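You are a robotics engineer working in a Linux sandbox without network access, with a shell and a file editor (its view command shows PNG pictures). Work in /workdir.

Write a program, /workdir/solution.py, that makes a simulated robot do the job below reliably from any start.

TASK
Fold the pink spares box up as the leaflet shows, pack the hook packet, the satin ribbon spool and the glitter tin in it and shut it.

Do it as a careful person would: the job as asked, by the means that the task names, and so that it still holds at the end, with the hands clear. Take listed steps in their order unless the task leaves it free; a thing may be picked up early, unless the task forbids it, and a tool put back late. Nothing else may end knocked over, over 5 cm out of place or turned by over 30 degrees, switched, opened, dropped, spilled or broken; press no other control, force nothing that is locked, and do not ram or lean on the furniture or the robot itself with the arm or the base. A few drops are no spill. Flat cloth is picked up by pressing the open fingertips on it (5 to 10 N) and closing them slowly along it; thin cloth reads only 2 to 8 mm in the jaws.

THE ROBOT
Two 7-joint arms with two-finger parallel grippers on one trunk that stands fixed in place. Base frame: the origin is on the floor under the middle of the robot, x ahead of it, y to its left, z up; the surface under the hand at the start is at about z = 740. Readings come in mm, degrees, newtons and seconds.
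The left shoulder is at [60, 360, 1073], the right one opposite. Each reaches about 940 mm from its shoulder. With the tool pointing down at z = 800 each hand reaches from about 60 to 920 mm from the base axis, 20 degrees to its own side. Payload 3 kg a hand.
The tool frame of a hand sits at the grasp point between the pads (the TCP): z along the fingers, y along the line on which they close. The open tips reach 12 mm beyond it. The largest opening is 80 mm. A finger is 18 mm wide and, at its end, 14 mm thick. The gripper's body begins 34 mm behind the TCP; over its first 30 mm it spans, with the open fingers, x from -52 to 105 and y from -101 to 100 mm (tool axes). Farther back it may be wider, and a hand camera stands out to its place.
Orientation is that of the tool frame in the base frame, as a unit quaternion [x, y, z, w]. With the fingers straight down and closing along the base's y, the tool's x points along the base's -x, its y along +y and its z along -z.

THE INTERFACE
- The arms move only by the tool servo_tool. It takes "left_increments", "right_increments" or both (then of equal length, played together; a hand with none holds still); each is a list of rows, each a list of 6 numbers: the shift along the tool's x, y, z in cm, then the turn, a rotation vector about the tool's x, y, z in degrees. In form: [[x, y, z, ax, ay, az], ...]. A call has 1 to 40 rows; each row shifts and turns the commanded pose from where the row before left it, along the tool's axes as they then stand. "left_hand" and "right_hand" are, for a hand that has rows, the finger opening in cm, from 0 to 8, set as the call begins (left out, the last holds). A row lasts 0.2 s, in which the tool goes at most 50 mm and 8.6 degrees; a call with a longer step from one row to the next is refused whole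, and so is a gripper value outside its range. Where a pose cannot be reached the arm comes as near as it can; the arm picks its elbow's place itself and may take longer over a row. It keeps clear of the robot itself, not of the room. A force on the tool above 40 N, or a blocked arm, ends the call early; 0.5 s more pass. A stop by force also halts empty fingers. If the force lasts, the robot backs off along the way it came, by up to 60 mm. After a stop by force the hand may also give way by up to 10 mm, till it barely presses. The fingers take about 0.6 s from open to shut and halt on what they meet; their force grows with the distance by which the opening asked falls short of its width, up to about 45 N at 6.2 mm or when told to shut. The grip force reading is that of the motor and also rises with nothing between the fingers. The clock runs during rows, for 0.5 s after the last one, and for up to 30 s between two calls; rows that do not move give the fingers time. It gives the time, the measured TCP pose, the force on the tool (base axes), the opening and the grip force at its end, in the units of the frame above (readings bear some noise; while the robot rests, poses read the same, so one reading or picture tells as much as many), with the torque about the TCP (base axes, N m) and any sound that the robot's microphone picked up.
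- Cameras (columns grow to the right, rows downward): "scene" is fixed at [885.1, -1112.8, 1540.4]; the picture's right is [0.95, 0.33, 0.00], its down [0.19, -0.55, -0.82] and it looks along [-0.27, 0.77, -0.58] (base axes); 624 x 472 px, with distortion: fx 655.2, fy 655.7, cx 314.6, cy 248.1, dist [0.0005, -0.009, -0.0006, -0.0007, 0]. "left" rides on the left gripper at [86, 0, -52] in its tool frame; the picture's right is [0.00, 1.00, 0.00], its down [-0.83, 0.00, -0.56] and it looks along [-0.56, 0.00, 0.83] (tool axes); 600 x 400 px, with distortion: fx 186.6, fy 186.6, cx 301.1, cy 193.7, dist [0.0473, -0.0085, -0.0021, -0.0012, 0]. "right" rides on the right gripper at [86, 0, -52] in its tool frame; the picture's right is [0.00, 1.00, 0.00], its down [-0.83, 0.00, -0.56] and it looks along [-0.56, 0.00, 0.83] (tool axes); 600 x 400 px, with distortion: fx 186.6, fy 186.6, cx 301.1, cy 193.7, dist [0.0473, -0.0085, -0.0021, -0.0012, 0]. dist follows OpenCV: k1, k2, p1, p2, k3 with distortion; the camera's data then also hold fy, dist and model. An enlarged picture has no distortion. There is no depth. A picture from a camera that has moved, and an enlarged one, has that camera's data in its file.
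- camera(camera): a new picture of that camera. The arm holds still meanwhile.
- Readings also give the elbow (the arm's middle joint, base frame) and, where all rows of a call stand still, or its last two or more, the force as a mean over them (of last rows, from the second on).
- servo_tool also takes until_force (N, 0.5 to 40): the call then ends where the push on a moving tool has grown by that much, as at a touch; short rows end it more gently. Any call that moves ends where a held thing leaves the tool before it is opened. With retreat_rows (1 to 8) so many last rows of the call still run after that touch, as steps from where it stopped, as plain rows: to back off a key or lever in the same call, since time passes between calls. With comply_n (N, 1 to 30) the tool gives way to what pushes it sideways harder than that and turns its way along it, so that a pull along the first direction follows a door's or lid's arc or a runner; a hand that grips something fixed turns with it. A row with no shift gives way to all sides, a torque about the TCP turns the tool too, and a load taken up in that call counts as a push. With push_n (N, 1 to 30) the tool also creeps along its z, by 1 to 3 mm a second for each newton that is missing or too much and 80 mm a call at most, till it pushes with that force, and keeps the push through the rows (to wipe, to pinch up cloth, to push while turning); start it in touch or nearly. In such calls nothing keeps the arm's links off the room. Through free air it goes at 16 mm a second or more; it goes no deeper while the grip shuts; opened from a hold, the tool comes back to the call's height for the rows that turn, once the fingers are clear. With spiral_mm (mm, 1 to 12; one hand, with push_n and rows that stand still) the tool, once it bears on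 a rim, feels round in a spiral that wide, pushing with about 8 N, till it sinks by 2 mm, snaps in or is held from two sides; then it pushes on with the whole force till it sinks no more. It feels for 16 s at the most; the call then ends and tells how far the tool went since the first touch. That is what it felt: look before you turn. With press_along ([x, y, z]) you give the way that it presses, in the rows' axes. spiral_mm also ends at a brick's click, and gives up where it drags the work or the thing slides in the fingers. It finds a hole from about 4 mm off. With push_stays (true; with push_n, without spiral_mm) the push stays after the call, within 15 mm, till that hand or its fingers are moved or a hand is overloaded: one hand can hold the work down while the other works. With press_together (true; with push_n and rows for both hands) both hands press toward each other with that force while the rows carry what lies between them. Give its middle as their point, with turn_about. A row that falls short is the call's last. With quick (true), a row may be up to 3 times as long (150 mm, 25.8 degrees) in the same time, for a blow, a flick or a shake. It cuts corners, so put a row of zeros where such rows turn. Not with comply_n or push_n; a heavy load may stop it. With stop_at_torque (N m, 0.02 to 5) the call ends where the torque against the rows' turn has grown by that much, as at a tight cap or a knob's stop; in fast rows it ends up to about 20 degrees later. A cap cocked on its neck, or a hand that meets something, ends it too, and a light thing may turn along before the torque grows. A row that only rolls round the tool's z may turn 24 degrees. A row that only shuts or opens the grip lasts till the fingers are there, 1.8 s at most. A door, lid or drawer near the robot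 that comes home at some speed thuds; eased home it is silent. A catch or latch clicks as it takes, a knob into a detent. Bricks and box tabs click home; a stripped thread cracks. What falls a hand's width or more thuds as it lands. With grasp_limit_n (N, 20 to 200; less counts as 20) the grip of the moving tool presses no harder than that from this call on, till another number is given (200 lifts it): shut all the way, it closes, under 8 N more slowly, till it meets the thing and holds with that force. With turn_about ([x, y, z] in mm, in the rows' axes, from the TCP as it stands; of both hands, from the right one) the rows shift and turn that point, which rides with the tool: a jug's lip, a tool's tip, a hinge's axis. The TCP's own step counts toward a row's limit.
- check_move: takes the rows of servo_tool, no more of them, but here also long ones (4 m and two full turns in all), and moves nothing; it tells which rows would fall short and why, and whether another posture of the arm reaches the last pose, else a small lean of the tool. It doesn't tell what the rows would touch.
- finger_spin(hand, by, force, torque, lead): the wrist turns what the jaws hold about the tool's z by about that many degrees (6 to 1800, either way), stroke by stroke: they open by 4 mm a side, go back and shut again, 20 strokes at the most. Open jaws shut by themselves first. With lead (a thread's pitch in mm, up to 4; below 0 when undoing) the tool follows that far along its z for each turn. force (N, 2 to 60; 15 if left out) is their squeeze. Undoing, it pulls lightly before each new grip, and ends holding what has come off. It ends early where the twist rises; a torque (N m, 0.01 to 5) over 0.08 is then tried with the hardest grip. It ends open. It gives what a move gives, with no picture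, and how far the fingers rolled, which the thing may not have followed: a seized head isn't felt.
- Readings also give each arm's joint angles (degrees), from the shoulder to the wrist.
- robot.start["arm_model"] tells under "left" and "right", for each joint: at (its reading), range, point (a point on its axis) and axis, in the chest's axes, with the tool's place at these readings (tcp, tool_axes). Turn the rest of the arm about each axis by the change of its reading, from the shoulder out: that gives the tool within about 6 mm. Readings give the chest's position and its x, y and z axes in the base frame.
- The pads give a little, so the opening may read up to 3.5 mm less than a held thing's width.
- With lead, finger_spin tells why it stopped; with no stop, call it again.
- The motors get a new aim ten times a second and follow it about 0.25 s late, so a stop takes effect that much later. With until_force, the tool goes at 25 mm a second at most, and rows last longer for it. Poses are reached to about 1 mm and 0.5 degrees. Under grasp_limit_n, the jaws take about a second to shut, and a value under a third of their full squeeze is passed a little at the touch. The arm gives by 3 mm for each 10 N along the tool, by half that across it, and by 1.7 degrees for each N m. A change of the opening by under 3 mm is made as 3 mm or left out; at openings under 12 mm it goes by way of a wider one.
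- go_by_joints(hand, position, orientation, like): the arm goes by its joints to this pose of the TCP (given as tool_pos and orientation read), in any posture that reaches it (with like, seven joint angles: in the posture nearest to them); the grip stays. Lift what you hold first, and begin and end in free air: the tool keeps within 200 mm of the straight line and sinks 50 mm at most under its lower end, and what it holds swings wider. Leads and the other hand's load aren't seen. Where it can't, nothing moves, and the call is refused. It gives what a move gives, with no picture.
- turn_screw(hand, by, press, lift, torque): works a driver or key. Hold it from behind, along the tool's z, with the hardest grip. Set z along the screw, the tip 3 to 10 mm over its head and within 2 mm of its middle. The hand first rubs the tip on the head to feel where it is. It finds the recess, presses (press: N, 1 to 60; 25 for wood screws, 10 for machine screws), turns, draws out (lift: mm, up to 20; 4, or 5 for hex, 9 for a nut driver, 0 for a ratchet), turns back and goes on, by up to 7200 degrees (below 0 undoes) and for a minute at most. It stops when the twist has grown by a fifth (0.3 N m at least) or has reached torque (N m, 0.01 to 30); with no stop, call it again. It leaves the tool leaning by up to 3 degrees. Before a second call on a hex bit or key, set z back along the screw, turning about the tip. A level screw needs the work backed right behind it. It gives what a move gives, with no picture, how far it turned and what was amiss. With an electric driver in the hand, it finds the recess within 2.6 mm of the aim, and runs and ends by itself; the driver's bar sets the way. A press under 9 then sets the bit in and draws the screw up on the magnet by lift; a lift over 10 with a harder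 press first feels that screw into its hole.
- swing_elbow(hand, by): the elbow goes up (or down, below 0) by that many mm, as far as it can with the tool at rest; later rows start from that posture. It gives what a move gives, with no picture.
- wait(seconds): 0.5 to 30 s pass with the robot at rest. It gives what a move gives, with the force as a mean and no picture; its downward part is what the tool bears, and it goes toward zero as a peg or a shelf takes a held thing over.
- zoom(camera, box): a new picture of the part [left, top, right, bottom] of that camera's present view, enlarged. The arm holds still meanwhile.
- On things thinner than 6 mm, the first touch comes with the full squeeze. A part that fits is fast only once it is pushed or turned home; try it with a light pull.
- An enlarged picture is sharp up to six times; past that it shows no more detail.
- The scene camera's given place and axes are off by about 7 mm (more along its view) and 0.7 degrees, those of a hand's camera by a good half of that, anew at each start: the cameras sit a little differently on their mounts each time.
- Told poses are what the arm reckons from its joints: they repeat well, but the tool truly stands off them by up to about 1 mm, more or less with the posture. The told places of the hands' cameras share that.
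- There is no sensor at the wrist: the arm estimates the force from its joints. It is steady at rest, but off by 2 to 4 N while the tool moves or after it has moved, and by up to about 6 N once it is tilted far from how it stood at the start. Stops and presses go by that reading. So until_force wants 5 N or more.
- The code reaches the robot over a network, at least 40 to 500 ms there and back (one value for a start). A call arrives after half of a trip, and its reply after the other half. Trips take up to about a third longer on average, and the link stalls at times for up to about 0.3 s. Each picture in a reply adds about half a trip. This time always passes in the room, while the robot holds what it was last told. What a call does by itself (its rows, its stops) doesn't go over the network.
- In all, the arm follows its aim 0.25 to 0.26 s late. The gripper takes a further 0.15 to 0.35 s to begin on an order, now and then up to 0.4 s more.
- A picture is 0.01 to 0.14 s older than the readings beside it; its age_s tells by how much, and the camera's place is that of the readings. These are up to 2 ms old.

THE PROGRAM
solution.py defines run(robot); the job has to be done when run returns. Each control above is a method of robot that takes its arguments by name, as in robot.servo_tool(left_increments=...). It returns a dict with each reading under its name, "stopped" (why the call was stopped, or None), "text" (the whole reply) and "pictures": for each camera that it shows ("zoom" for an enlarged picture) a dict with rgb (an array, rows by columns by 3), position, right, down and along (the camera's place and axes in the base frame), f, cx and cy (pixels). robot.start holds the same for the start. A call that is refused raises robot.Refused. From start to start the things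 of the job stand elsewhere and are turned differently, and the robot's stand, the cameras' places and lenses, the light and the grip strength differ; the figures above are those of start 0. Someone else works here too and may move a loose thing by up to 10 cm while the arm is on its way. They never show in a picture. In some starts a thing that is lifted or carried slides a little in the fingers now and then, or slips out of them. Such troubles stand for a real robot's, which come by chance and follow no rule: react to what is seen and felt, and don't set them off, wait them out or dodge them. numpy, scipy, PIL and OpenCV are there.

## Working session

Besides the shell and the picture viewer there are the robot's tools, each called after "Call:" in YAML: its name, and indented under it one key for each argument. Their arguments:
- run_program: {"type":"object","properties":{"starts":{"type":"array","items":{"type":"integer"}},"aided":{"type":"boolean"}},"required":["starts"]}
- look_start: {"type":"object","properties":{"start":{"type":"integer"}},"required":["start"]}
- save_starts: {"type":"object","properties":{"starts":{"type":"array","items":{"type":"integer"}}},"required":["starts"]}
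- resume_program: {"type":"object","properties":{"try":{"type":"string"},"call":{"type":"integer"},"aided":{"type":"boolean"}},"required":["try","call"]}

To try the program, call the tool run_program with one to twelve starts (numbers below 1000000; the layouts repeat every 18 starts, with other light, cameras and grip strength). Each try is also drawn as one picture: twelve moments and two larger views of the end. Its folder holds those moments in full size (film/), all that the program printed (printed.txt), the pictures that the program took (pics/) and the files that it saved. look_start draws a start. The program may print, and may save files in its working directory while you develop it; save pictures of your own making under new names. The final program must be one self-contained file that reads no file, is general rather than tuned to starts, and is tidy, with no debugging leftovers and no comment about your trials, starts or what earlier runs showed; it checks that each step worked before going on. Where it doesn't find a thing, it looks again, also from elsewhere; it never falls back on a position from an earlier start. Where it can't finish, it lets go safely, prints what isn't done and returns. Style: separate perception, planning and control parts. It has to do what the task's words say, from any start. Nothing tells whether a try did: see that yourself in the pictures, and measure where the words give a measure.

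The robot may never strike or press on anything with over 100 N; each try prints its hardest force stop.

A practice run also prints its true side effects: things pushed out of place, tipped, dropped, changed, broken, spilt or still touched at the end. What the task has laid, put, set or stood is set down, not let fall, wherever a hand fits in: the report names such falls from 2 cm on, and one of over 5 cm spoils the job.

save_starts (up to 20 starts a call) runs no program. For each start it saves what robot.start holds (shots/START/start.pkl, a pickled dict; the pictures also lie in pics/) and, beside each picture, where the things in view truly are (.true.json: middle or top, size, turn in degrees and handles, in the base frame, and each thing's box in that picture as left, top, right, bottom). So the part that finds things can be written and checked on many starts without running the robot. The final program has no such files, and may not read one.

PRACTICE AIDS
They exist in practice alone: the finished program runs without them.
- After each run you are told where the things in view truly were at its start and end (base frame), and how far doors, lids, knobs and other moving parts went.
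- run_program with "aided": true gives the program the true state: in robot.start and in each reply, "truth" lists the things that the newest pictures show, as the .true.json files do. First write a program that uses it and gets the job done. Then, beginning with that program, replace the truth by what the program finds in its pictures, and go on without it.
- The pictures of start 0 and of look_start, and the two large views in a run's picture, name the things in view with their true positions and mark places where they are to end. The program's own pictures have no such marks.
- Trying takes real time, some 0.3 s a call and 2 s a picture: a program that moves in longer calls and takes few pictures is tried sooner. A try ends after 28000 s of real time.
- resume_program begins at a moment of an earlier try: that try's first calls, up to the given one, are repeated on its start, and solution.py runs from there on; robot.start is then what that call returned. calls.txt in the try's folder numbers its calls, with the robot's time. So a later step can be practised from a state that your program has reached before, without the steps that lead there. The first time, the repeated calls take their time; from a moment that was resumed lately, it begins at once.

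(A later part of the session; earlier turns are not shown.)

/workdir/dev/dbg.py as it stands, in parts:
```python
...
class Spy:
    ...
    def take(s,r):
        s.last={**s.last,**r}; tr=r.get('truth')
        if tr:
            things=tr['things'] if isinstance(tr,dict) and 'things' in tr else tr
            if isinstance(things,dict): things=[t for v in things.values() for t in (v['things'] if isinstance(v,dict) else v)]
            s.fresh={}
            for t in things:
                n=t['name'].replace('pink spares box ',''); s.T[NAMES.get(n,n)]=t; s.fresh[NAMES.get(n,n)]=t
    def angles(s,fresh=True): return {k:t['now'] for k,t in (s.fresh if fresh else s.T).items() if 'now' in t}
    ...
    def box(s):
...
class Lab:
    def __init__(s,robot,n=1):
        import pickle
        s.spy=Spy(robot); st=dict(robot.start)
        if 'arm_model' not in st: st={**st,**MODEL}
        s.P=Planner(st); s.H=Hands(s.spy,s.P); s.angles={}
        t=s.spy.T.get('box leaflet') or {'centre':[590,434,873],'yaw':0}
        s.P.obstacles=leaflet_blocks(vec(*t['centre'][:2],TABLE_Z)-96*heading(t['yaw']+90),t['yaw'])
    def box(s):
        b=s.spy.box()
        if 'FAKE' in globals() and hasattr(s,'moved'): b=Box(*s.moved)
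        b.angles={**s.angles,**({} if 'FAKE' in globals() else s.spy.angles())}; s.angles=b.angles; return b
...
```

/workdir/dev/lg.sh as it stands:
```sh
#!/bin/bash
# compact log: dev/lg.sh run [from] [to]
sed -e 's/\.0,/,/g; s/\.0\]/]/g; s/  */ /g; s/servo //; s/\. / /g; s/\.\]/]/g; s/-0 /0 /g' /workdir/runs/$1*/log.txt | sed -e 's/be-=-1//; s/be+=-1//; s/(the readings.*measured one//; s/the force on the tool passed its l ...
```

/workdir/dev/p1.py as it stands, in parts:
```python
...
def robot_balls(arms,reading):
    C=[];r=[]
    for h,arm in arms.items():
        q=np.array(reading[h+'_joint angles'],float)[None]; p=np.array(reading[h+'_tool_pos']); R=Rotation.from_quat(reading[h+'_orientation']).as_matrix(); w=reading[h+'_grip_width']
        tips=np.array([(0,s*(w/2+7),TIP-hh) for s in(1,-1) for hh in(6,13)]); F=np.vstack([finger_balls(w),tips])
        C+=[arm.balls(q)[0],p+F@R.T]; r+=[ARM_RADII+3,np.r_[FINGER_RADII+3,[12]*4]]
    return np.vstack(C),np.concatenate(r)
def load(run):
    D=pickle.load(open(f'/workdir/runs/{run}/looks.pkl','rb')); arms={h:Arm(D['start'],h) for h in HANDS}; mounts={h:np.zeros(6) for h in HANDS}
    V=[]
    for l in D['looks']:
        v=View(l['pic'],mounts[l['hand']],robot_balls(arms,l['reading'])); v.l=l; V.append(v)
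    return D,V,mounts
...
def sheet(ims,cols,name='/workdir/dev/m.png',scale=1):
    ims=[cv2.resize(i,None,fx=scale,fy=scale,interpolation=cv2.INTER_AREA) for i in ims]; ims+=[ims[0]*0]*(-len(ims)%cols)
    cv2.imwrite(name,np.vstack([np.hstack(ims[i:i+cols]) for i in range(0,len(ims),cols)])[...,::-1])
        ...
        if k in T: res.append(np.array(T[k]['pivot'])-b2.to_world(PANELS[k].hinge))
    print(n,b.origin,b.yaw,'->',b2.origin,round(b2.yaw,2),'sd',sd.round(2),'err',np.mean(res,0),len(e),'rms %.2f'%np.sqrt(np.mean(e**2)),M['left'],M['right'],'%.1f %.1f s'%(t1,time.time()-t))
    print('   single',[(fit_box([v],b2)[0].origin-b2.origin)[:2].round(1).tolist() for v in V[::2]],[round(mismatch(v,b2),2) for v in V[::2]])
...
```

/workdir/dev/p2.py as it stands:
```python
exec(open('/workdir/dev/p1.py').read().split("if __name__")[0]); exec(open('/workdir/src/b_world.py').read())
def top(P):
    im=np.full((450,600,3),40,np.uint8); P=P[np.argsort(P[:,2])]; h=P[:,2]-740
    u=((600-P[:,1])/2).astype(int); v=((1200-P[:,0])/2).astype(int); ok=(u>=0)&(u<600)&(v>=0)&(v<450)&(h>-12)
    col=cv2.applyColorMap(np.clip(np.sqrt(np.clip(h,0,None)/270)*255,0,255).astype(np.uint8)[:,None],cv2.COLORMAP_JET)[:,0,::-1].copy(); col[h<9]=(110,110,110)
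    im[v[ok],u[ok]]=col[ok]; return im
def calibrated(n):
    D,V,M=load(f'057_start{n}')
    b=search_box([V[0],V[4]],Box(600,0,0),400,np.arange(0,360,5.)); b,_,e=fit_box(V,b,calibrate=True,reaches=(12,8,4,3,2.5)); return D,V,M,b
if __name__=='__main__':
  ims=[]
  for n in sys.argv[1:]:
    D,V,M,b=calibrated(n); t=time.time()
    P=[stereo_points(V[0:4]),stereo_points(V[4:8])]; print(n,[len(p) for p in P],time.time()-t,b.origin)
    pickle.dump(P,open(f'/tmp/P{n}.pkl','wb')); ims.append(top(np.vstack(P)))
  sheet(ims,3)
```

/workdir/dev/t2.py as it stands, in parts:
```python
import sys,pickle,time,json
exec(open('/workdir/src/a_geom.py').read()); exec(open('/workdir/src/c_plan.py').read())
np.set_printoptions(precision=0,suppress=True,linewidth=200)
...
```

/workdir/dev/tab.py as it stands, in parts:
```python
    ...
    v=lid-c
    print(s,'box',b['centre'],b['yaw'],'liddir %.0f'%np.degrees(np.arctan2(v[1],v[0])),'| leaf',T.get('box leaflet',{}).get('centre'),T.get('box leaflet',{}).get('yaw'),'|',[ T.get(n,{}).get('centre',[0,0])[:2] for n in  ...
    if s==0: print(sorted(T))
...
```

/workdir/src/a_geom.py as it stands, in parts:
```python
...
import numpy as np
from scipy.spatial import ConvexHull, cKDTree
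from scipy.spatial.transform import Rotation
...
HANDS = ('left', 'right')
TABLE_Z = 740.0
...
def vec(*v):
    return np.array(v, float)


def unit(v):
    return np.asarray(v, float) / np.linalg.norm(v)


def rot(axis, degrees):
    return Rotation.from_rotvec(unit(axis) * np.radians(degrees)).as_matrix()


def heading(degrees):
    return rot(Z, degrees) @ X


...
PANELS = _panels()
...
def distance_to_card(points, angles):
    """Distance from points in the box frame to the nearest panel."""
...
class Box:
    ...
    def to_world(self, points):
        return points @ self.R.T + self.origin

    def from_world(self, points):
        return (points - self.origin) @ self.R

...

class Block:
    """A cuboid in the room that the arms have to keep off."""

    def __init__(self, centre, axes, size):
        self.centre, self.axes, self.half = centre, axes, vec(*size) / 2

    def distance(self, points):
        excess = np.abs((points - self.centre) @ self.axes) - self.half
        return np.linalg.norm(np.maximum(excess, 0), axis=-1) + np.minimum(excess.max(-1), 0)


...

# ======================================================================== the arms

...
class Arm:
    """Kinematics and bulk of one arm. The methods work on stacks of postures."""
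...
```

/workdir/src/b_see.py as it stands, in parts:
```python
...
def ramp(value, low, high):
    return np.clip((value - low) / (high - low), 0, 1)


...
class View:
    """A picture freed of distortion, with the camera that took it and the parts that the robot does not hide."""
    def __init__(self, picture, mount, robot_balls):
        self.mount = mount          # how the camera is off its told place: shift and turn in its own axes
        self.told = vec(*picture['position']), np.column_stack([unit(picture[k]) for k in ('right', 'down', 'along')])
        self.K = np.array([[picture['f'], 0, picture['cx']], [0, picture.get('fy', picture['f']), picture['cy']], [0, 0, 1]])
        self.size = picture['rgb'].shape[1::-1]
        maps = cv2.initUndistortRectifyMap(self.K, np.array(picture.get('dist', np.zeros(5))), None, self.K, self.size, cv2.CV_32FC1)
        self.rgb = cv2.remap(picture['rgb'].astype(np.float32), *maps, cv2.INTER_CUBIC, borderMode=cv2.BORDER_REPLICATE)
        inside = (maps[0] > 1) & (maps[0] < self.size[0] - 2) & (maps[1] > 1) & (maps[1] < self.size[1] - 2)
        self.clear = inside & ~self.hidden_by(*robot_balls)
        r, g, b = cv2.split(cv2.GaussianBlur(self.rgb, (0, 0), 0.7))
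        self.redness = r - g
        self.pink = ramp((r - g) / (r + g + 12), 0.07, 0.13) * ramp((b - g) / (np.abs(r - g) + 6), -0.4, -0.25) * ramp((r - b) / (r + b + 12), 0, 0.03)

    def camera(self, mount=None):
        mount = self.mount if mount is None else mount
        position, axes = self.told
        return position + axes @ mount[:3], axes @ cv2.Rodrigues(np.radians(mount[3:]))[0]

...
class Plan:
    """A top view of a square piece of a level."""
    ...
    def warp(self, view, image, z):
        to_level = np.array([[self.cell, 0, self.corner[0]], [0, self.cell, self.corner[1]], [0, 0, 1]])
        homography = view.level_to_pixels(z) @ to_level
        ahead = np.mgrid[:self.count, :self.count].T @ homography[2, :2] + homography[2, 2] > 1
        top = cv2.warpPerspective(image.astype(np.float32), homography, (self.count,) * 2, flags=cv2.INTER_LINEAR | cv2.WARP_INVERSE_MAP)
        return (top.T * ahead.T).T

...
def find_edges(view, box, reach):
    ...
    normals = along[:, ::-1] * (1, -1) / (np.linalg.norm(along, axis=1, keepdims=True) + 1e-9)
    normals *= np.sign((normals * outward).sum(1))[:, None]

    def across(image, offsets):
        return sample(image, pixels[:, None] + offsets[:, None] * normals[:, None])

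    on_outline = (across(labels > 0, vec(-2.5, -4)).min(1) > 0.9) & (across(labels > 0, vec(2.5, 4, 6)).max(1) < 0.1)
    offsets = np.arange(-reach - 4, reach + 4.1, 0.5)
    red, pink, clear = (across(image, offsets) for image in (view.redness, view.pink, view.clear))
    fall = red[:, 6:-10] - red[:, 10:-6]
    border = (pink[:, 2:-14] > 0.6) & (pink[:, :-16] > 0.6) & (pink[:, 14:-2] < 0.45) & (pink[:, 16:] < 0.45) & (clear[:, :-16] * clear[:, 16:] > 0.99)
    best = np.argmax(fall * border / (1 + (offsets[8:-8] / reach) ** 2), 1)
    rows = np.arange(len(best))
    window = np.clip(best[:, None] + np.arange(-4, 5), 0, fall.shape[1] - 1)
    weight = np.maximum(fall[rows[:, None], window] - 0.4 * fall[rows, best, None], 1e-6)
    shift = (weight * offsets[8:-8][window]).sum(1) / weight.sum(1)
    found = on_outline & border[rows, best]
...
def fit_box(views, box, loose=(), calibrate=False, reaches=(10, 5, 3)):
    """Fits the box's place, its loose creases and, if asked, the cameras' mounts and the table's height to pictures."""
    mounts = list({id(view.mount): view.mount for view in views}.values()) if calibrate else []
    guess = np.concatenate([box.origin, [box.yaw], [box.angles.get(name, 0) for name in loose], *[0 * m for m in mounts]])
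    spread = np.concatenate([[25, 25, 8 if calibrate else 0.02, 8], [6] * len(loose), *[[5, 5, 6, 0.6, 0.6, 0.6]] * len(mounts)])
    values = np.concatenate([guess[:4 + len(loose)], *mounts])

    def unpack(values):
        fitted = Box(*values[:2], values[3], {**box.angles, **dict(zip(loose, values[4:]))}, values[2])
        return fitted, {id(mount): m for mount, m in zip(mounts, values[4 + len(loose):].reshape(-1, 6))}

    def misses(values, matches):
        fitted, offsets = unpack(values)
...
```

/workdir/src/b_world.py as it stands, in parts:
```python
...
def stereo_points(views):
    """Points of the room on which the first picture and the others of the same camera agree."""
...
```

View /workdir/dev/m.png

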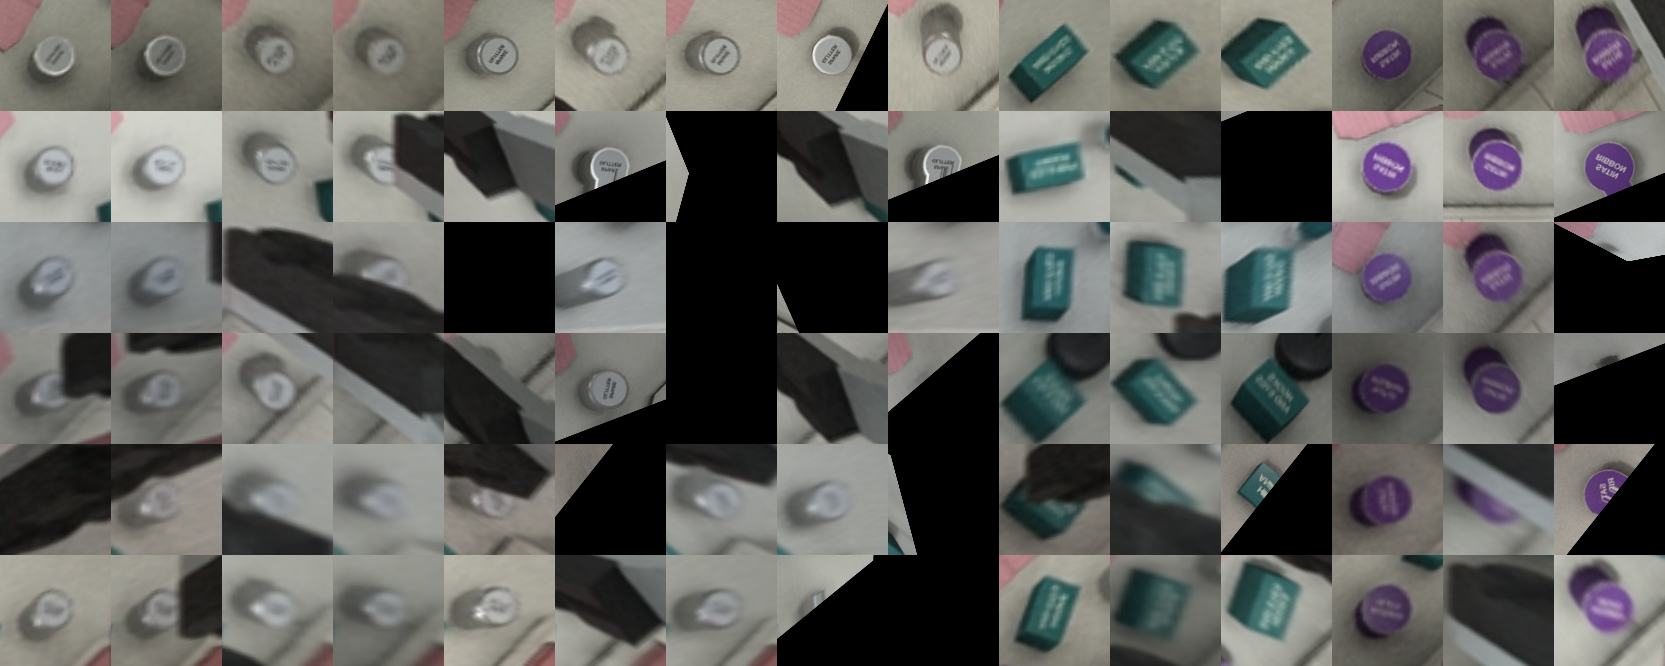

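```bash
cd /workdir; cat > /tmp/a.py <<'E'
exec(open('/workdir/dev/p2.py').read().split("if __name__=='__main__':\n  ims")[0])
rows=[]
for n in (0,1,2,7,11,13):
    D,V,M,b=calibrated(n); T=D['looks'][-1]['truth']; pl=Plan(np.array(T['glitter tin']['centre'],float),200,2.)
    for vs in (V[:4],V[4:8],V[8:]):
      S=0;W=0
      for v in vs:
        L=np.log(v.rgb.clip(0)+10); blue=L[...,2]-(L[...,0]+L[...,1])/2
        w=pl.warp(v,v.clear,758)*(300/np.linalg.norm(v.camera()[0]-T['glitter tin']['centre']))**2; B=pl.warp(v,blue,758)
        med=cv2.medianBlur(np.clip(B*300+128,0,255).astype(np.uint8),51).astype(float); S=S+w*(B*300+128-med); W=W+w
      rows.append(np.repeat(np.clip(100+4*S/(W+1e-6),0,255).astype(np.uint8)[...,None],3,2))
sheet(rows,9,scale=1)
E
python3 /tmp/a.py
```

```text
(no output)
```

View /workdir/dev/m.png

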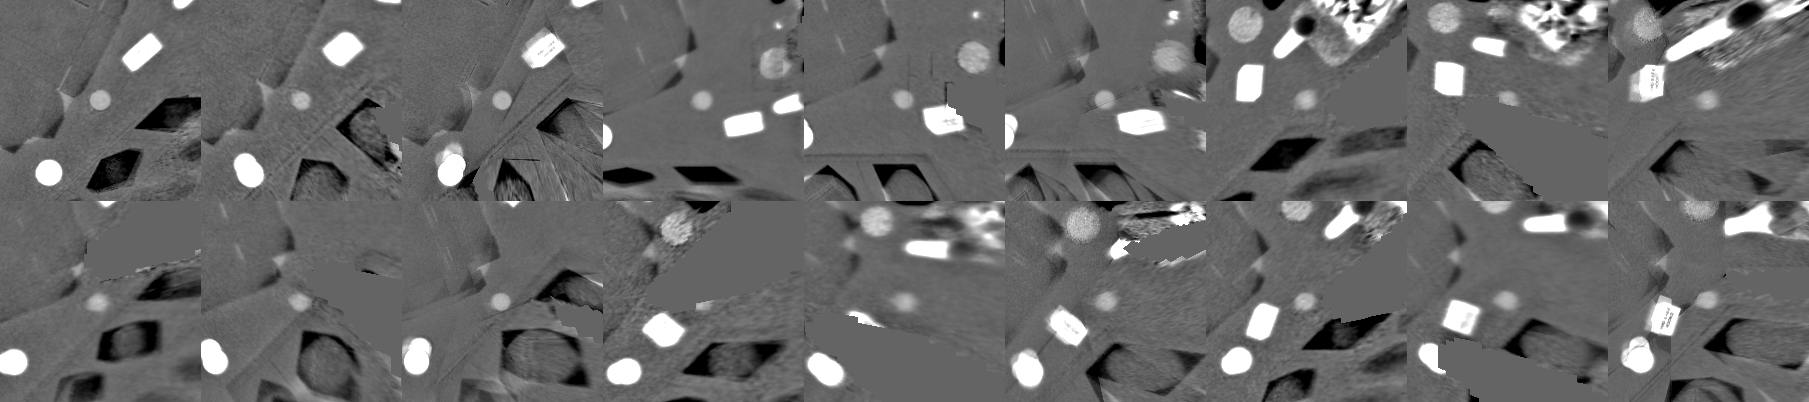

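```bash
cd /workdir; cat > /tmp/a.py <<'E'
exec(open('/workdir/dev/p1.py').read().split("if __name__")[0]); import json
np.set_printoptions(precision=2)
for n in range(18):
    st=pickle.load(open(f'shots/{n}/start.pkl','rb')); arms={h:Arm(st,h) for h in HANDS}; out=[]
    for h in HANDS:
        v=View(st['pictures'][h],np.zeros(6),robot_balls(arms,st)); T={t['name']:t for t in json.load(open(f'shots/{n}/pics/000_{h}.true.json'))['things']}
        L=np.log(v.rgb.clip(0)+10); C=np.dstack([L[...,0]-L[...,1],L[...,2]-(L[...,0]+L[...,1])/2,L.mean(2)])
        pl=Plan(vec(680,-60 if n not in(1,5) else 200,0),280,4.); W=pl.warp(v,C,740); ok=(pl.warp(v,v.clear,740)>.99)&(np.hypot(W[...,0],W[...,1])<.17)&(W[...,2]>4)
        g=np.median(W[ok],0); s=f'{h[0]} g{g}'
        for k in('glitter tin','satin ribbon spool','hook packet'):
            if k in T and h=='left' or (k in T and k[0]=='g'):
                p2=Plan(np.array(T[k]['centre'],float),11,2.); 
                if p2.warp(v,v.clear,758).min()>.99: s+=f' {k[0]}{np.median(p2.warp(v,C,758).reshape(-1,3),0)-g}'
        if h=='left' or ' g[' in s[5:]: out.append(s)
    print(n,*out)
E
python3 /tmp/a.py | sed 's/  */ /g;s/0\./\./g'
```

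```text
0 l g[ .01 -.09 4.85] g[-.02 .07 .11] s[ .22 .31 -.38] h[-.41 .23 -.24] r g[ .02 -.1 4.92] g[-.02 .06 -.05]
1 l g[-. -.04 5.21] g[-.02 .05 -.02] s[ .3 .36 -.37] h[-.39 .21 -.43] r g[-. -.05 5.1 ] g[-.02 .05 -.03]
2 l g[-.02 -. 4.97] g[-.03 .08 .03] s[ .18 .27 -.23] h[-.38 .22 -.24]
3 l g[-.01 -.02 4.85] g[-.01 .04 .1 ] s[ .24 .33 -.2 ] h[-.16 .11 -.04] r g[ .01 -.05 4.97] g[-.02 .06 .05]
4 l g[-.01 -.04 4.94] g[-.03 .07 .04] s[ .17 .24 -.43] r g[ .03 -.09 5.03] g[-.02 .06 -.11]
5 l g[ .02 -.05 5.09] g[-.02 .06 -.06] s[ .29 .39 -.42] h[-.51 .28 -.66] r g[ .02 -.04 5.01] g[-.02 .07 -.02]
6 l g[-.01 -.06 5.02] g[-.02 .07 -.06] s[ .13 .22 -.28] r g[-.01 -.04 5.1 ] g[-.01 .06 -.15]
7 l g[-. -.05 4.82] s[ .23 .26 -.58] h[-.34 .2 -.22] r g[ . -.04 5.04] g[-.02 .07 -.01]
8 l g[ .02 -.07 4.85] s[ .23 .31 -.28]
9 l g[ .07 -.15 4.89] g[-.02 .06 .04] s[ .35 .39 -.44] h[-.25 .14 -.44] r g[ .02 -.11 4.93] g[-.01 .06 -.27]
10 l g[ .04 -.13 4.95] g[-.01 .06 .03] s[.08 .17 .05] h[-.38 .2 -.4 ] r g[ .01 -.09 4.7 ] g[-. .06 -.03]
11 l g[ .04 -.08 4.85] s[ .24 .29 -.35]
12 l g[ .04 -.12 4.91] g[-.02 .07 -.07] s[ .21 .27 -.48]
13 l g[ .02 -.08 4.99] g[-.03 .08 .07] s[ .16 .24 -.44] h[-.37 .2 -.32] r g[-.01 -.05 5.05] g[-.01 .07 .07]
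14 l g[-.01 -.06 4.95] g[-.02 .07 .16] s[.13 .21 .02] h[-.31 .16 -.14] r g[ .01 -.08 4.96] g[-.01 .06 -.01]
15 l g[-.03 -.03 4.93] g[-.02 .06 -.04] s[.04 .11 .18] h[-.33 .18 -.17] r g[-.02 -.02 4.87] g[-.01 .06 -.25]
16 l g[-.02 .01 5.12] g[-.01 .06 -.08] s[ .28 .35 -.38] r g[ .01 -.02 5.02] g[-. .05 -.12]
17 l g[ .02 -.12 4.97] g[-.02 .06 .03] s[ .22 .26 -.35] h[-.32 .17 -.14]
```

```bash
cd /workdir; sed -n '/^def prise_ways/,/^def overfold/p' dev/c_plan_v3.py | head -40; sed -n '/^class Crease/,/^def hold_ways/p' dev/c_plan_v3.py | sed -n '1,0p'; cat dev/lc.sh; ls runs | tr '\n' ' ' | tail -c 700; grep -n -A14 '# inner' runs/045_start1/log.txt | cut -c1-220; grep -n -A10 '# inner' runs/044_start1/log.txt | cut -c1-220
```

```text
class Crease:
#!/bin/bash
# very compact log: dev/lc.sh run 'regex of angle names to drop' from to
W=260 /workdir/dev/lg.sh $1 ${3:-1} ${4:-9999} | sed -E "s/ ($2)=-?[0-9]+//g; s/\[-?[0-9.]+, -?[0-9.]+, -?[0-9.]+, -?[0-9.]+, [^]]*\]//g; s/, 74[0-9]\]/]/; s/  */ /g" | grep -v ' go_by ' | awk '{ if ($1=="#" || $6+0<0 || 1) print }' | grep -Ev '\[ ?[-0-9.]+ [-0-9.]+ (8[6-9][0-9]|9[0-9][0-9]|1[0-9][0-9][0-9])[.0-9]* ?\] F' | cut -c1-${W:-170}
art1 005_start1 006_start1 007_start1 008_start1 009_start1 010_start1 011_start1 012_start1 013_start1 014_start1 015_start0 016_start0 016_start1 016_start2 016_start3 017_start0 018_start3 019_start3 020_start3 021_start3 022_start3 023_start3 024_start1 025_start1 026_start1 027_start1 028_start1 029_start1 030_start1 031_start1 032_start1 033_start1 034_start1 035_start1 036_start1 037_start1 038_start1 039_start1 040_start1 040_start5 041_start1 042_start1 043_start1 044_start1 044_start3 045_start1 046_start1 047_start1 048_start1 049_start1 050_start1 051_start1 052_start1 053_start1 054_start1 055_start1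 056_start1 057_start0 057_start1 057_start11 057_start13 057_start2 057_start7 
```

```bash
cd /workdir; grep -n '^def \|^class ' dev/c_plan_v3.py | head -12; grep -n '^#' runs/044_start1/log.txt | cut -c1-160; dev/lc.sh 044 'side.|fe.' | tail -42 | head -30; cat dev/lg.sh
```

```text
14:class Crease:
31:def key(point, R, spot, angles):
36:def raised(k, height):
40:def low_corner(R):
45:def hold_ways(places, headings, leans, opening=80.0, height=CARD):
57:def slide_ways(grip, shift, turn):
72:class Pad:
110:def fold_over_ways(name, angles, shifts, sways, leans, peak, dwell, squeeze=4.5):
122:def steer_legs(name, spot, reach, flip, states, back, dwell):
136:def ear_ways(name, angles, peak=147):
148:def rolled(angles, front, top, inner):
152:def lift_front_ways(angles):
1:# side+ cost 3.3 gap 26 left 2.0 1.0 hold [  0.  154.5  17.1] [ 0.   1.  -0.3] 
12:# LEG FAILED 2
# side+ cost 3.3 gap 26 left 2.0 1.0 hold [ 0 154.5 17.1] [ 0 1 -0.3] 
2 5s r 7 [397.6 141.8 756.9] F [ 0 1 -1] w 80.1 | [542, 85] 68.0 
3 6s r 4 [398.3 143 756.5] F [-3 -8 27] w 80.1 | [542, 86] 68.0 
6 16s l 4 [576.6 187.2 778.7] F [2 0 2] w 80.1 | [542, 86] 68.0 
7 21s l 22 [572.5 177.8 756.9] F [ 8 10 7] w 80.1 | [542, 85] 68.0 
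8 26s l 23 [544.2 102 785.6] F [1 3 7] w 80.1 stopped in row 23 (left hand): F at 42 N | [540, 78] 66.0 
9 28s r 4 [399.6 143 756.1] F [-4 -9 29] w 80.1 | [540, 78] 66.0 be+=-4
10 29s l 5 [544.3 98.9 784.1] F [3 2 7] w 80.1 stopped in row 5 (left hand): F at 41 N | [540, 76] 66.0 be+=-6
# LEG FAILED 2
# side+ cost 1.9 gap 34 right 1.2 0.8 hold [ 0 154.5 17.1] [ 0 1 -0.3] 
3 6s l 7 [ 425.1 -103.8 757.2] F [ 1 -1 -1] w 80.0 | [546, -200] 51.0 
4 7s l 4 [ 425.9 -104.5 756.4] F [-2 7 27] w 80.0 | [547, -201] 51.0 
7 13s r 4 [ 612.9 -117 778.1] F [-1 0 -0] w 80.0 | [547, -201] 51.0 
8 18s r 22 [ 604.9 -126.3 755.7] F [3 5 0] w 80.0 | [545, -204] 51.0 
9 23s r 23 [ 550.4 -196 765.9] F [ 0 0 1] w 80.0 | [543, -208] 50.0
10 29s wait r 0 [ 550.5 -195.8 766 ] F [ 0 0 1] w 80.0 | [543, -208] 50.0
# side- cost -0.6 gap 49 right 1.7 -2.2 hold [ 0 154.5 17.1] [ 0 1 -0.3] 
15 37s r 4 [ 469.8 -284.4 778.6] F [-1 -1 -0] w 80.0 | [543, -208] 50.0 
16 42s r 22 [ 477.9 -275.2 756.7] F [-5 -7 7] w 80.0 | [546, -204] 51.0 
17 47s r 23 [ 534.7 -208 766.9] F [0 -3 2] w 80.0 | [547, -203] 51.0
18 53s wait r 0 [ 534.7 -208 767 ] F [0 -3 2] w 80.0 | [547, -203] 51.0
# front ear- cost 364.3 gap 24 left 363.4 0.0 hold [ 25 160 15.2] [0 -1 0] card 12 leg 2 ball 0 at [-169 61 9] {'back': 0, 'front': 0, 'top': 0, 'lid': 0} table -18 margi
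21 56s l 5 [ 427 -105.9 757.1] F [ 1 -2 0] w 80.0 stopped in row 2 (left hand): F at 40 N | [546, -203] 51.0
23 go_by_joints REFUSED it found no way there; nothing moved
28 go_by_joints REFUSED it found no way there; nothing moved
29 go_by_joints REFUSED it found no way there; nothing moved
30 go_by_joints REFUSED it found no way there; nothing moved
# LEG FAILED 0
#!/bin/bash
# compact log: dev/lg.sh run [from] [to]
sed -e 's/\.0,/,/g; s/\.0\]/]/g; s/  */ /g; s/servo //; s/\. / /g; s/\.\]/]/g; s/-0 /0 /g' /workdir/runs/$1*/log.txt | sed -e 's/be-=-1//; s/be+=-1//; s/(the readings.*measured one//; s/the force on the tool passed its limit/F/' | sed -n "${2:-1},${3:-999}p" | cut -c1-${W:-200}
```

```bash
cd /workdir; sed -n 57,121p dev/c_plan_v3.py; grep -l '# inner' runs/04*/log.txt; W=190 dev/lg.sh 043 | sed -n '/# inner/,/# roll/p' | sed -E 's/ (side.|fe.)=-?[0-9]+//g' | head -20
```

```text
def slide_ways(grip, shift, turn):
    """Ways to slide the blank over the table under two fingertips, by a shift and a turn about the grip."""
    ways = []
    for angle, lean in itertools.product(range(0, 360, 45), (0, 15, -15)):
        R = pointing_down(heading(angle))
        R = leaned(R, R[:, 0], lean)
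        spot = vec(low_corner(R), 0, TIP)
        down = key(grip, R, spot, {})
        count = int(max(np.linalg.norm(shift) / 10, abs(turn) / 3)) + 2
        keys = [key(grip + share * shift - 3 * Z, rot(Z, share * turn) @ R, spot, {}) for share in np.linspace(0, 1, count)]
        ways.append(Way(abs(lean) / 15, [Leg([raised(down, h) for h in (HOVER, 22, 8, 2, -1, -3, -3)], 80.0), Leg(keys),
                                         Leg([raised(keys[-1], h) for h in (4, 12, HOVER)])]))
    return ways


class Pad:
    """The rubber pad of the outer finger of open jaws, as it works on the panel beyond a crease."""

    def __init__(self, crease, flip, sway, folded):
        self.crease, self.flip, self.folded = crease, flip, folded
        self.upright = leaned(pointing_down(flip * crease.out), crease.along, sway)

    def at(self, point, tilt, angle):
        R = leaned(self.upright, self.crease.out, tilt)
        return key(point, R, vec(low_corner(R), self.flip * WIDE / 2, TIP), self.folded(angle))

    def by_edge(self, steps):
        """Keys at (distance out, height) from the foot of the flat panel's edge."""
        edge = self.crease.face(0, self.crease.length)
        return [self.at(edge + out * self.crease.out + height * Z, 4, 0) for out, height in steps]

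    def prise(self, squeeze):
        """Takes the flat panel up a little by friction on its edge, which leaves it standing clear of the table."""
        steps = [(8, 8), (8, 2), (8, -1), (7, -1), (3, -1), (0, -1), (-squeeze / 2, -1), (-squeeze, -1), (-squeeze, -1)]
        steps += [(-squeeze - height ** 2 / 70, height) for height in (1, 3, 6, 10, 14, 18)]
        steps += [(0, 14), (6, 8), (6, 2), (5, -0.5), (2, -0.5), (-2, -0.5), (-squeeze - 1.5, -0.5)]
        return [Leg(self.by_edge([(12, HOVER), (8, 22)]), WIDE), Leg(self.by_edge(steps))]

    def push(self, angles, lean, squeeze):
        """Pushes the raised panel over: first by its edge, then with the fingertip on its face."""
        crease, keys = self.crease, []
        for angle in angles:
            tilt = np.interp(angle, (15, 70, 140, 165), (4, lean, lean, min(lean, 10)))
            depth = np.interp(angle, (7, 35, 70), (6, 7, 13))
            if angle < 90 - tilt:
                point = crease.face(angle, crease.length) - depth * (rot(crease.along, -tilt) @ Z)
            else:
                point = crease.face(angle, crease.length - depth)
                point = point - max(FINGER * np.sin(np.radians(angle + tilt - 180)), 0) * crease.direction(angle + 90)
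            keys.append(self.at(point - np.interp(angle, (35, 70, 110), (squeeze + 2, 3, 6)) * crease.out, tilt, angle))
        return keys


def fold_over_ways(name, angles, shifts, sways, leans, peak, dwell, squeeze=4.5):
    """Ways to lift a flat panel and fold it far over, so that it springs back to about upright."""
    ways = []
    for shift, flip, sway, lean in itertools.product(shifts, (1, -1), sways, leans):
        pad = Pad(Crease(name, shift), flip, sway, lambda angle: {**angles, name: angle})
        back = pad.push(np.linspace(peak, 0.54 * peak - 8, 6)[1:], lean, squeeze)
        legs = pad.prise(squeeze) + [Leg(pad.push([7, 10, 14, *np.linspace(19, peak, 20)], lean, squeeze), None, {'dwell': dwell}),
                                     Leg(back + [raised(back[-1], 45), raised(back[-1], HOVER - 30)])]
        ways.append(Way(abs(sway) / 10 + abs(shift) / 40 + lean / 30, legs))
    return ways
```

```bash
cd /workdir; for r in $(grep -l '# inner' runs/0[34]*/log.txt | tail -3); do echo $r; sed -e 's/\.0,/,/g; s/  */ /g; s/servo //' $r | sed -n '/# inner/,/# roll/p' | sed -E 's/ (side.|fe.|be.)=-?[0-9]+//g' | cut -c1-150 | head -22; done; grep -c . runs/045_start1/calls.txt; head -3 runs/045_start1/calls.txt | cut -c1-200
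```

```text
120
1 4.2 s go_by_joints
2 6.2 s servo_tool
3 8.3 s servo_tool
```

```bash
cd /workdir; for r in $(grep -l 'inner=[1-9]' runs/0[2-4]*/log.txt); do echo $r $(grep -c 'inner=' $r); done | tail -12; r=$(grep -l 'inner=1[0-9][0-9]' runs/0[2-4]*/log.txt | head -3); for f in $r; do echo $f; grep -B3 -A5 -m1 'inner=[1-9]' $f | sed -e 's/\.0,/,/g; s/  */ /g; s/servo //' | sed -E 's/ (side.|fe.|be.)=-?[0-9]+//g' | cut -c1-150; done
```

```text
runs/035_start1/log.txt 5
runs/036_start1/log.txt 5
runs/037_start1/log.txt 19
runs/038_start1/log.txt 7
runs/041_start1/log.txt 36
runs/042_start1/log.txt 16
runs/043_start1/log.txt 17
runs/045_start1/log.txt 22
runs/046_start1/log.txt 47
runs/047_start1/log.txt 56
runs/048_start1/log.txt 66
runs/049_start1/log.txt 48
runs/034_start1/log.txt
7 146s l 6 [678. 28.6 881. ] F [1. 2. 3.] w 29.6 | [547, 89, 741.0] 68.0
8 148s l 4 [675.2 31.4 778.3] F [0. 0. 1.] w 79.8 | [547, 89, 741.0] 68.0
9 153s l 22 [667.1 35.7 758. ] F [16. -4. 1.] w 80.1 | [546, 92, 741.0] 69.0 front=2
11 159s l 23 [587.2 66.1 788.3] F [ 3. -2. 4.] w 80.1 | [546, 92, 741.0] 69.0 front=4 inner=134 top=17
12 164s wait r 0 [432.7 87.4 756. ] F [-6. -3. 26.] w 79.8 | [546, 92, 741.0] 69.0 front=4 inner=135 top=17
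14 167s l 9 [632.2 48.8 896. ] F [0. 1. 2.] w 79.8 | [546, 92, 741.0] 69.0 inner=78 top=8
# lift cost -1.0 gap 33 left 1.5 -2.5 hold [-45.3 104. 16.6] [-1. 0. -0.2] 
15 170s go_by l 0 [592.4 67.1 993.9] F [0. 2. 2.] w 79.8 | [546, 92, 741.0] 69.0
16 172s l 5 [685.3 92.3 875.5] F [0. 0. 2.] w 79.8 | [546, 92, 741.0] 69.0 inner=78 top=8
runs/035_start1/log.txt
2 205s r 4 [433.5 87.9 756. ] F [-4. -2. 27.] w 79.8 | [547, 93, 741.0] 69.0 front=48 inner=74 top=7
3 207s l 6 [626.7 117.1 803.7] F [ 3. -3. 6.] w 43.9 | [547, 93, 741.0] 69.0 front=90 inner=80 top=9
4 209s l 6 [624.4 119.9 806.6] F [1. 3. 4.] w 44.2 stopped in row 5 (left hand): the force on the tool passed its limit at 52 N (the readings are from
5 210s r 4 [434.6 87.9 755.8] F [-7. -9. 28.] w 79.6 | [545, 95, 741.0] 70.0 front=88 inner=86 top=10
6 212s l 8 [622.5 119.1 798.4] F [2. 1. 4.] w 47.3 stopped in row 8 (left hand): the force on the tool passed its limit at 47 N (the readings are from
# LEG FAILED 1
runs/036_start1/log.txt
2 205s r 4 [433.5 87.9 756. ] F [-4. -2. 27.] w 79.8 | [547, 93, 741.0] 69.0 front=48 inner=74 top=7
3 207s l 2 [668.4 100.9 820.6] F [2. 2. 1.] w 43.9 | [547, 93, 741.0] 69.0 front=45 inner=80 top=7
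4 209s l 9 [628. 117.9 810.9] F [ 3. -1. 4.] w 51.5 stopped in row 9 (left hand): the force on the tool passed its limit at 53 N (the readings are fro
5 211s r 4 [435.2 88.1 756.1] F [-7. -9. 28.] w 79.3 | [546, 94, 741.0] 69.0 front=72 inner=91 top=9
6 213s l 7 [627.2 117.5 794.7] F [2. 2. 4.] w 59.8 stopped in row 7 (left hand): the force on the tool passed its limit at 40 N (the readings are from
# LEG FAILED 1
```

```bash
cd /workdir
python3 - <<'E'
import re
p='/workdir/src/a_geom.py'; s=open(p).read()
s=s.replace("from scipy.spatial import ConvexHull","from scipy import ndimage\nfrom scipy.spatial import ConvexHull")
a=s.index("class Block:"); b=s.index("# ======================================================================== the arms")
s=s[:a]+'''# ======================================================================== the things and the room

PACKET, SPOOL, TIN = 'hook packet', 'satin ribbon spool', 'glitter tin'
SHAPES = {PACKET: (60, 38, 0), SPOOL: (50, 50, 25), TIN: (41, 41, 20.5)}        # length, width, corner radius
THING_HEIGHT = 18.0


class Thing:
    """One of the things to pack, by the middle of its underside and the heading of its length."""

    def __init__(self, name, foot, yaw=0.0):
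        self.name, self.foot, self.yaw = name, foot, yaw

    def beyond_outline(self, points):
        length, width, corner = SHAPES[self.name]
        excess = np.abs((points[..., :2] - self.foot[:2]) @ rot(Z, self.yaw)[:2, :2]) - vec(length, width) / 2 + corner
        return np.linalg.norm(np.maximum(excess, 0), axis=-1) + np.minimum(excess.max(-1), 0) - corner

    def distance(self, points):
        side, above = self.beyond_outline(points), points[..., 2] - self.foot[2] - THING_HEIGHT
        return np.hypot(np.maximum(side, 0), np.maximum(above, 0)) + np.minimum(np.maximum(side, above), 0)

    def outline(self):
        length, width, corner = SHAPES[self.name]
        around = np.array([heading(angle) for angle in range(0, 360, 15)])
        reach = np.full(len(around), corner) if corner else 0.5 / np.abs(around[:, :2] / (length, width)).max(1)
        return self.foot + (around * reach[:, None]) @ rot(Z, self.yaw).T


class Block:
    """A cuboid in the room that the arms have to keep off."""

    def __init__(self, centre, axes, size):
        self.centre, self.axes, self.half = centre, axes, vec(*size) / 2

    def distance(self, points):
        excess = np.abs((points - self.centre) @ self.axes) - self.half
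        return np.linalg.norm(np.maximum(excess, 0), axis=-1) + np.minimum(excess.max(-1), 0)


class Clutter:
    """Whatever else stands on the table, as a field of distances to points on it."""

    CORNER, CELL, CELLS = vec(150, -750, TABLE_Z), 5.0, np.array([210, 300, 36])

    def __init__(self, points):
        cells = np.round((points - self.CORNER) / self.CELL).astype(int)
        solid = np.zeros(self.CELLS, bool)
        solid[tuple(cells[((cells >= 0) & (cells < self.CELLS)).all(1)].T)] = True
        solid[-1, 0, 0] = True
        solid = np.logical_or.accumulate(solid[..., ::-1], 2)[..., ::-1]
        self.field = (ndimage.distance_transform_edt(~solid) * self.CELL).astype(np.float32)

    def distance(self, points):
        cells = np.round((points - self.CORNER) / self.CELL).astype(int)
        inside = np.clip(cells, 0, self.CELLS - 1)
        return self.field[tuple(np.moveaxis(inside, -1, 0))] + self.CELL * np.abs(cells - inside).max(-1)


class Room:
    """The obstacles, the things to pack and the part of the table that is known to be there."""

    def __init__(self, fixtures, table_points):
        self.fixtures, self.things = fixtures, {}
        self.borders = ConvexHull(table_points[:, :2]).equations

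    def distance(self, points, but=None):
        things = [thing for name, thing in self.things.items() if name != but]
        return np.min([obstacle.distance(points) for obstacle in self.fixtures + things], 0)

    def on_table(self, points):
        """How far points are inside the table's edge."""
        return -(points[..., :2] @ self.borders[:, :2].T + self.borders[:, 2]).max(-1)


'''+s[b:]
open(p,'w').write(s)
p='/workdir/src/b_see.py'; s=open(p).read()
a=s.index("        r, g, b = cv2.split(cv2.GaussianBlur(self.rgb"); b=s.index("    def camera(self")
s=s[:a]+'''        self.warm, self.blue, self.light = self.tints()
        self.pink = ramp(self.warm, 0.11, 0.2) * ramp(self.blue + 0.75 * self.warm, 0, 0.04) * ramp(self.warm - 2 * self.blue, -0.12, -0.04)

    def tints(self):
        """Red against green, blue against both, and brightness: logarithms that are zero for the grey of the table."""
        r, g, b = cv2.split(np.log(cv2.GaussianBlur(self.rgb, (0, 0), 0.7).clip(0) + 10))
        tints = np.array([r - g, b - (r + g) / 2, (r + g + b) / 3])
        rays = self.rays(np.mgrid[:self.size[0], :self.size[1]].T.astype(float))
        grey = self.clear & (np.hypot(tints[0], tints[1] + 0.05) < 0.15) & (tints[2] > 4.2) & (rays[..., 2] < -0.55 * np.linalg.norm(rays, axis=-1))
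        return tints - (np.median(tints[:, grey], 1) if grey.sum() > 500 else vec(0, -0.05, 5))[:, None, None]

'''+s[b:]
s=s.replace("for image in (view.redness, view.pink, view.clear))","for image in (view.warm, view.pink, view.clear))")
s=s.replace("[25, 25, 8 if calibrate else 0.02, 8]","[25, 25, 0.02, 8]").replace("the cameras' mounts and the table's height to pictures","the cameras' mounts to pictures")
open(p,'w').write(s)
E
cat >> src/b_world.py <<'E'


def confirmed(clouds):
    """The points of each cloud that lie close to several points of the others."""
    kept = []
    for i, cloud in enumerate(clouds):
        others = cKDTree(np.concatenate(clouds[:i] + clouds[i + 1:]))
        kept.append(cloud[others.query(cloud, k=[4], distance_upper_bound=7)[0][:, 0] < 7])
    return np.concatenate(kept)


def find_leaflet(points):
    """The leaflet on its stand and the wall at its back, from the largest sloping plane among the points."""
    points = points[(points[:, 2] > TABLE_Z + 12) & (points[:, 2] < TABLE_Z + 300) & (np.abs(points[:, :2] - (700, 0)) < 700).all(1)]
    high = points[points[:, 2] > TABLE_Z + 100]
    if len(high) < 200:
        return []
    trios = high[np.random.default_rng(0).integers(len(high), size=(400, 3))]
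    normals = np.cross(trios[:, 1] - trios[:, 0], trios[:, 2] - trios[:, 0])
    normals /= np.linalg.norm(normals, axis=1, keepdims=True) + 1e-9
    support = (np.abs(points[::8] @ normals.T - (trios[:, 0] * normals).sum(1)) < 6).sum(0) * (np.abs(np.abs(normals[:, 2]) - 0.45) < 0.25)
    middle, normal = trios[support.argmax(), 0], normals[support.argmax()]
    for _ in range(3):
        sheet = points[np.abs((points - middle) @ normal) < 8]
        sheet = sheet[np.linalg.norm(sheet - np.median(sheet, 0), axis=1) < 400]
        middle, normal = sheet.mean(0), np.linalg.eigh(np.cov(sheet.T))[1][:, 0]
    normal = normal * np.sign(normal[2])
    along = unit(np.cross(Z, normal))
    up = np.cross(normal, along)
    low, high = np.percentile((sheet - middle) @ along, (0.3, 99.7))
    width = max(high - low, 2 * LEAFLET[0] - (high - low))
    foot = middle + along * (low + high) / 2 + up * (TABLE_Z - middle[2]) / up[2]
    level = np.column_stack([along, np.cross(Z, along), Z])
    return [Block(foot + up * LEAFLET[1] / 2, np.column_stack([along, up, normal]), (width, LEAFLET[1], 6)),
            Block(foot + up * LEAFLET[1] + level @ vec(0, 260, 0), level, (3000, 400, 2000))]


def furnish(points, box, things):
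    """The room as the points show it."""
    height, fixtures = points[:, 2] - TABLE_Z, find_leaflet(points)
    apart = distance_to_card(box.from_world(points) * (1, 1, 0), box.angles) > 12
    near = apart & (np.abs(points[:, :2] - (700, 0)) < 600).all(1)
    standing = near & (height > 9) & (height < 150)
    for known in fixtures + list(things.values()):
        standing &= known.distance(points) > 16
    room = Room(fixtures + [Clutter(points[standing])],
                np.concatenate([points[near & (np.abs(height) < 6)], box.to_world(PANELS['base'].outline * 1.2)]))
    room.things = things
    return room


# ======================================================================== perception: the things

def colour_of(view, name):
    """How well each pixel matches the colour of a thing; the tin is only a little bluer than the table."""
    if name == TIN:
        grey = ramp(np.abs(view.warm + 0.015), 0.085, 0.055) * ramp(view.blue, 0.17, 0.13) * ramp(view.light, -0.85, -0.65)
        return np.clip(view.blue / 0.06, -0.5, 1.2) * grey
    if name == SPOOL:
        match = ramp(view.blue, 0.13, 0.24) * ramp(view.warm, 0, 0.06)
    else:
        match = ramp(view.warm, -0.12, -0.26) * ramp(view.blue, 0, 0.06)
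    return np.maximum(match, ndimage.binary_fill_holes(match > 0.5) & (match <= 0.5))


def find_thing(views, name, middle, half, cell, free):
    """The likeliest place of a thing on the level of a point and around it, and how good the match is (0 to 1)."""
    plan, z = Plan(middle, half + 48, cell), middle[2]
    spots = np.concatenate([plan.corner + cell * np.mgrid[:plan.count, :plan.count].T, np.full((plan.count, plan.count, 1), z)], -1)
    total, weights = 0, 1e-3
    for view in views:
        levels = [z + THING_HEIGHT] + [z] * (name != TIN)
        colour, clear = (np.min([plan.warp(view, image, level) for level in levels], 0) for image in (colour_of(view, name), view.clear))
        weight = clear * (300 / np.linalg.norm(spots - view.camera()[0], axis=-1)) ** 3
        total, weights = total + weight * colour, weights + weight
    evidence = (total / weights).astype(np.float32)
    yaws = np.arange(0, 180, 3.0) if name == PACKET else [0.0]
    around = cell * (np.mgrid[:2 * int(48 / cell) + 1, :2 * int(48 / cell) + 1].T - int(48 / cell))
    scores = []
    for yaw in yaws:
        beyond = Thing(name, np.zeros(3), yaw).beyond_outline(around)
        inside = ramp(beyond, cell / 2, -cell / 2)
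        ring = ramp(beyond, 12, 8) - inside
        scores.append(cv2.filter2D(evidence, -1, inside / inside.sum() - ring / ring.sum(), borderType=cv2.BORDER_CONSTANT))
    scores = np.array(scores) * (free(spots) & (np.abs(spots - middle).max(-1) <= half))
    i, row, column = np.unravel_index(scores.argmax(), scores.shape)
    return Thing(name, spots[row, column], yaws[i]), scores.max()
E
sed -i 's/^THING_HEIGHT = 18.0/THING_HEIGHT = 18.0\nLEAFLET = (420, 297)/' src/a_geom.py
cat > dev/p3.py <<'E'
exec(open('/workdir/dev/p2.py').read().split("if __name__=='__main__':\n  ims")[0])
def show(room,b):
    g=np.stack(np.meshgrid(600-2*np.arange(600.),1200-2*np.arange(450.))[::-1]+(np.zeros((450,600)),),-1) if 0 else np.dstack([np.repeat((1200-2*np.arange(450.))[:,None],600,1),np.repeat((600-2*np.arange(600.))[None],450,0),np.zeros((450,600))])
    im=np.full((450,600,3),30,np.uint8); im[room.on_table(g)>0]=90; im[distance_to_card(b.from_world(g+741*Z),b.angles)<1]=(220,130,150)
    for h,c in((10,(60,60,255)),(30,(0,200,200)),(55,(0,255,0)),(90,(255,255,0)),(200,(255,0,0))): im[room.distance(g+(740+h)*Z)<3]=c
    return im
if __name__=='__main__':
  ims=[]
  for n in sys.argv[1:]:
    D,V,M,b=calibrated(n); t=time.time(); T=D['looks'][-1]['truth']
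    P=confirmed([stereo_points(np.roll(V[i:i+4],k).tolist()) for i in(0,4) for k in(0,2)]); t1=time.time()-t
    L=find_leaflet(P); free=lambda s:(distance_to_card(b.from_world(s),{})>12)&(L[0].distance(s)>12)&(L[1].distance(s)>130)
    th={};o=[]
    for k in SHAPES:
      for vs in (V[:8],V):
        th[k],sc=find_thing(vs,k,vec(680,0,740),420,3.,free); o.append(f"{k[0]} {sc:.2f} {(th[k].foot-T[k]['centre'])[:2].round()}"+(f" {(th[k].yaw-T[k]['yaw']+90)%180-90:.0f}" if k==PACKET else ''))
    room=furnish(P,b,th); print(n,(b.origin-T['pink spares box']['centre'])[:2],*o,'leaf',L[0].centre.round(),L[0].half*2,T['box leaflet']['centre'],'%.1f %.1f'%(t1,time.time()-t)); ims.append(show(room,b))
  sheet(ims,3,scale=.8)
E
python3 dev/p3.py 0 1 2 7 11 13 | sed 's/\. / /g;s/\.\]/]/g;s/  */ /g'
```

```text
0 [ 0.9 -0.1] h 0.82 [2 1] 2 h 0.81 [-1 1] 2 s 0.79 [2 0] s 0.74 [2 0] g 0.81 [-2 1] g 0.86 [-2 -2] leaf [742 103 869] [423.3 297 6 ] [763.0, 119.0, 873.0] 9.6 11.6
1 [-1.1 -1 ] h 0.82 [-1 -2] 2 h 0.79 [-1 -2] -1 s 0.81 [0 0] s 0.79 [0 0] g 0.67 [-1 0] g 0.73 [-1 0] leaf [607 410 869] [445.3 297 6 ] [590.0, 434.0, 873.0] 10.1 12.2
2 [-0.1 0.6] h 0.81 [1 0] -1 h 0.78 [1 0] -1 s 0.73 [3 0] s 0.73 [0 0] g 0.66 [-2 -1] g 0.63 [-2 -1] leaf [776 85 868] [422.6 297 6 ] [795.0, 101.0, 873.0] 9.8 11.8
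7 [0.2 1.4] h 0.79 [1 2] 4 h 0.78 [1 2] 1 s 0.73 [0 1] s 0.72 [0 1] g 0.62 [-2 2] g 0.71 [-2 2] leaf [916 160 869] [420.5 297 6 ] [936.0, 172.0, 873.0] 9.8 11.8
11 [0.7 1.2] h 0.75 [0 1] 1 h 0.76 [0 1] 1 s 0.74 [ 2 -1] s 0.72 [ 2 -1] g 0.53 [-2 1] g 0.62 [-2 1] leaf [851 160 868] [421.5 297 6 ] [865.0, 172.0, 873.0] 9.9 12.0
13 [ 0.2 -1.8] h 0.76 [ 0 -1] 1 h 0.70 [ 0 -1] 1 s 0.68 [ 3 -1] s 0.70 [ 3 -1] g 0.66 [-3 -2] g 0.72 [-3 -2] leaf [855 77 868] [425.3 297 6 ] [865.0, 102.0, 873.0] 10.5 12.8
```

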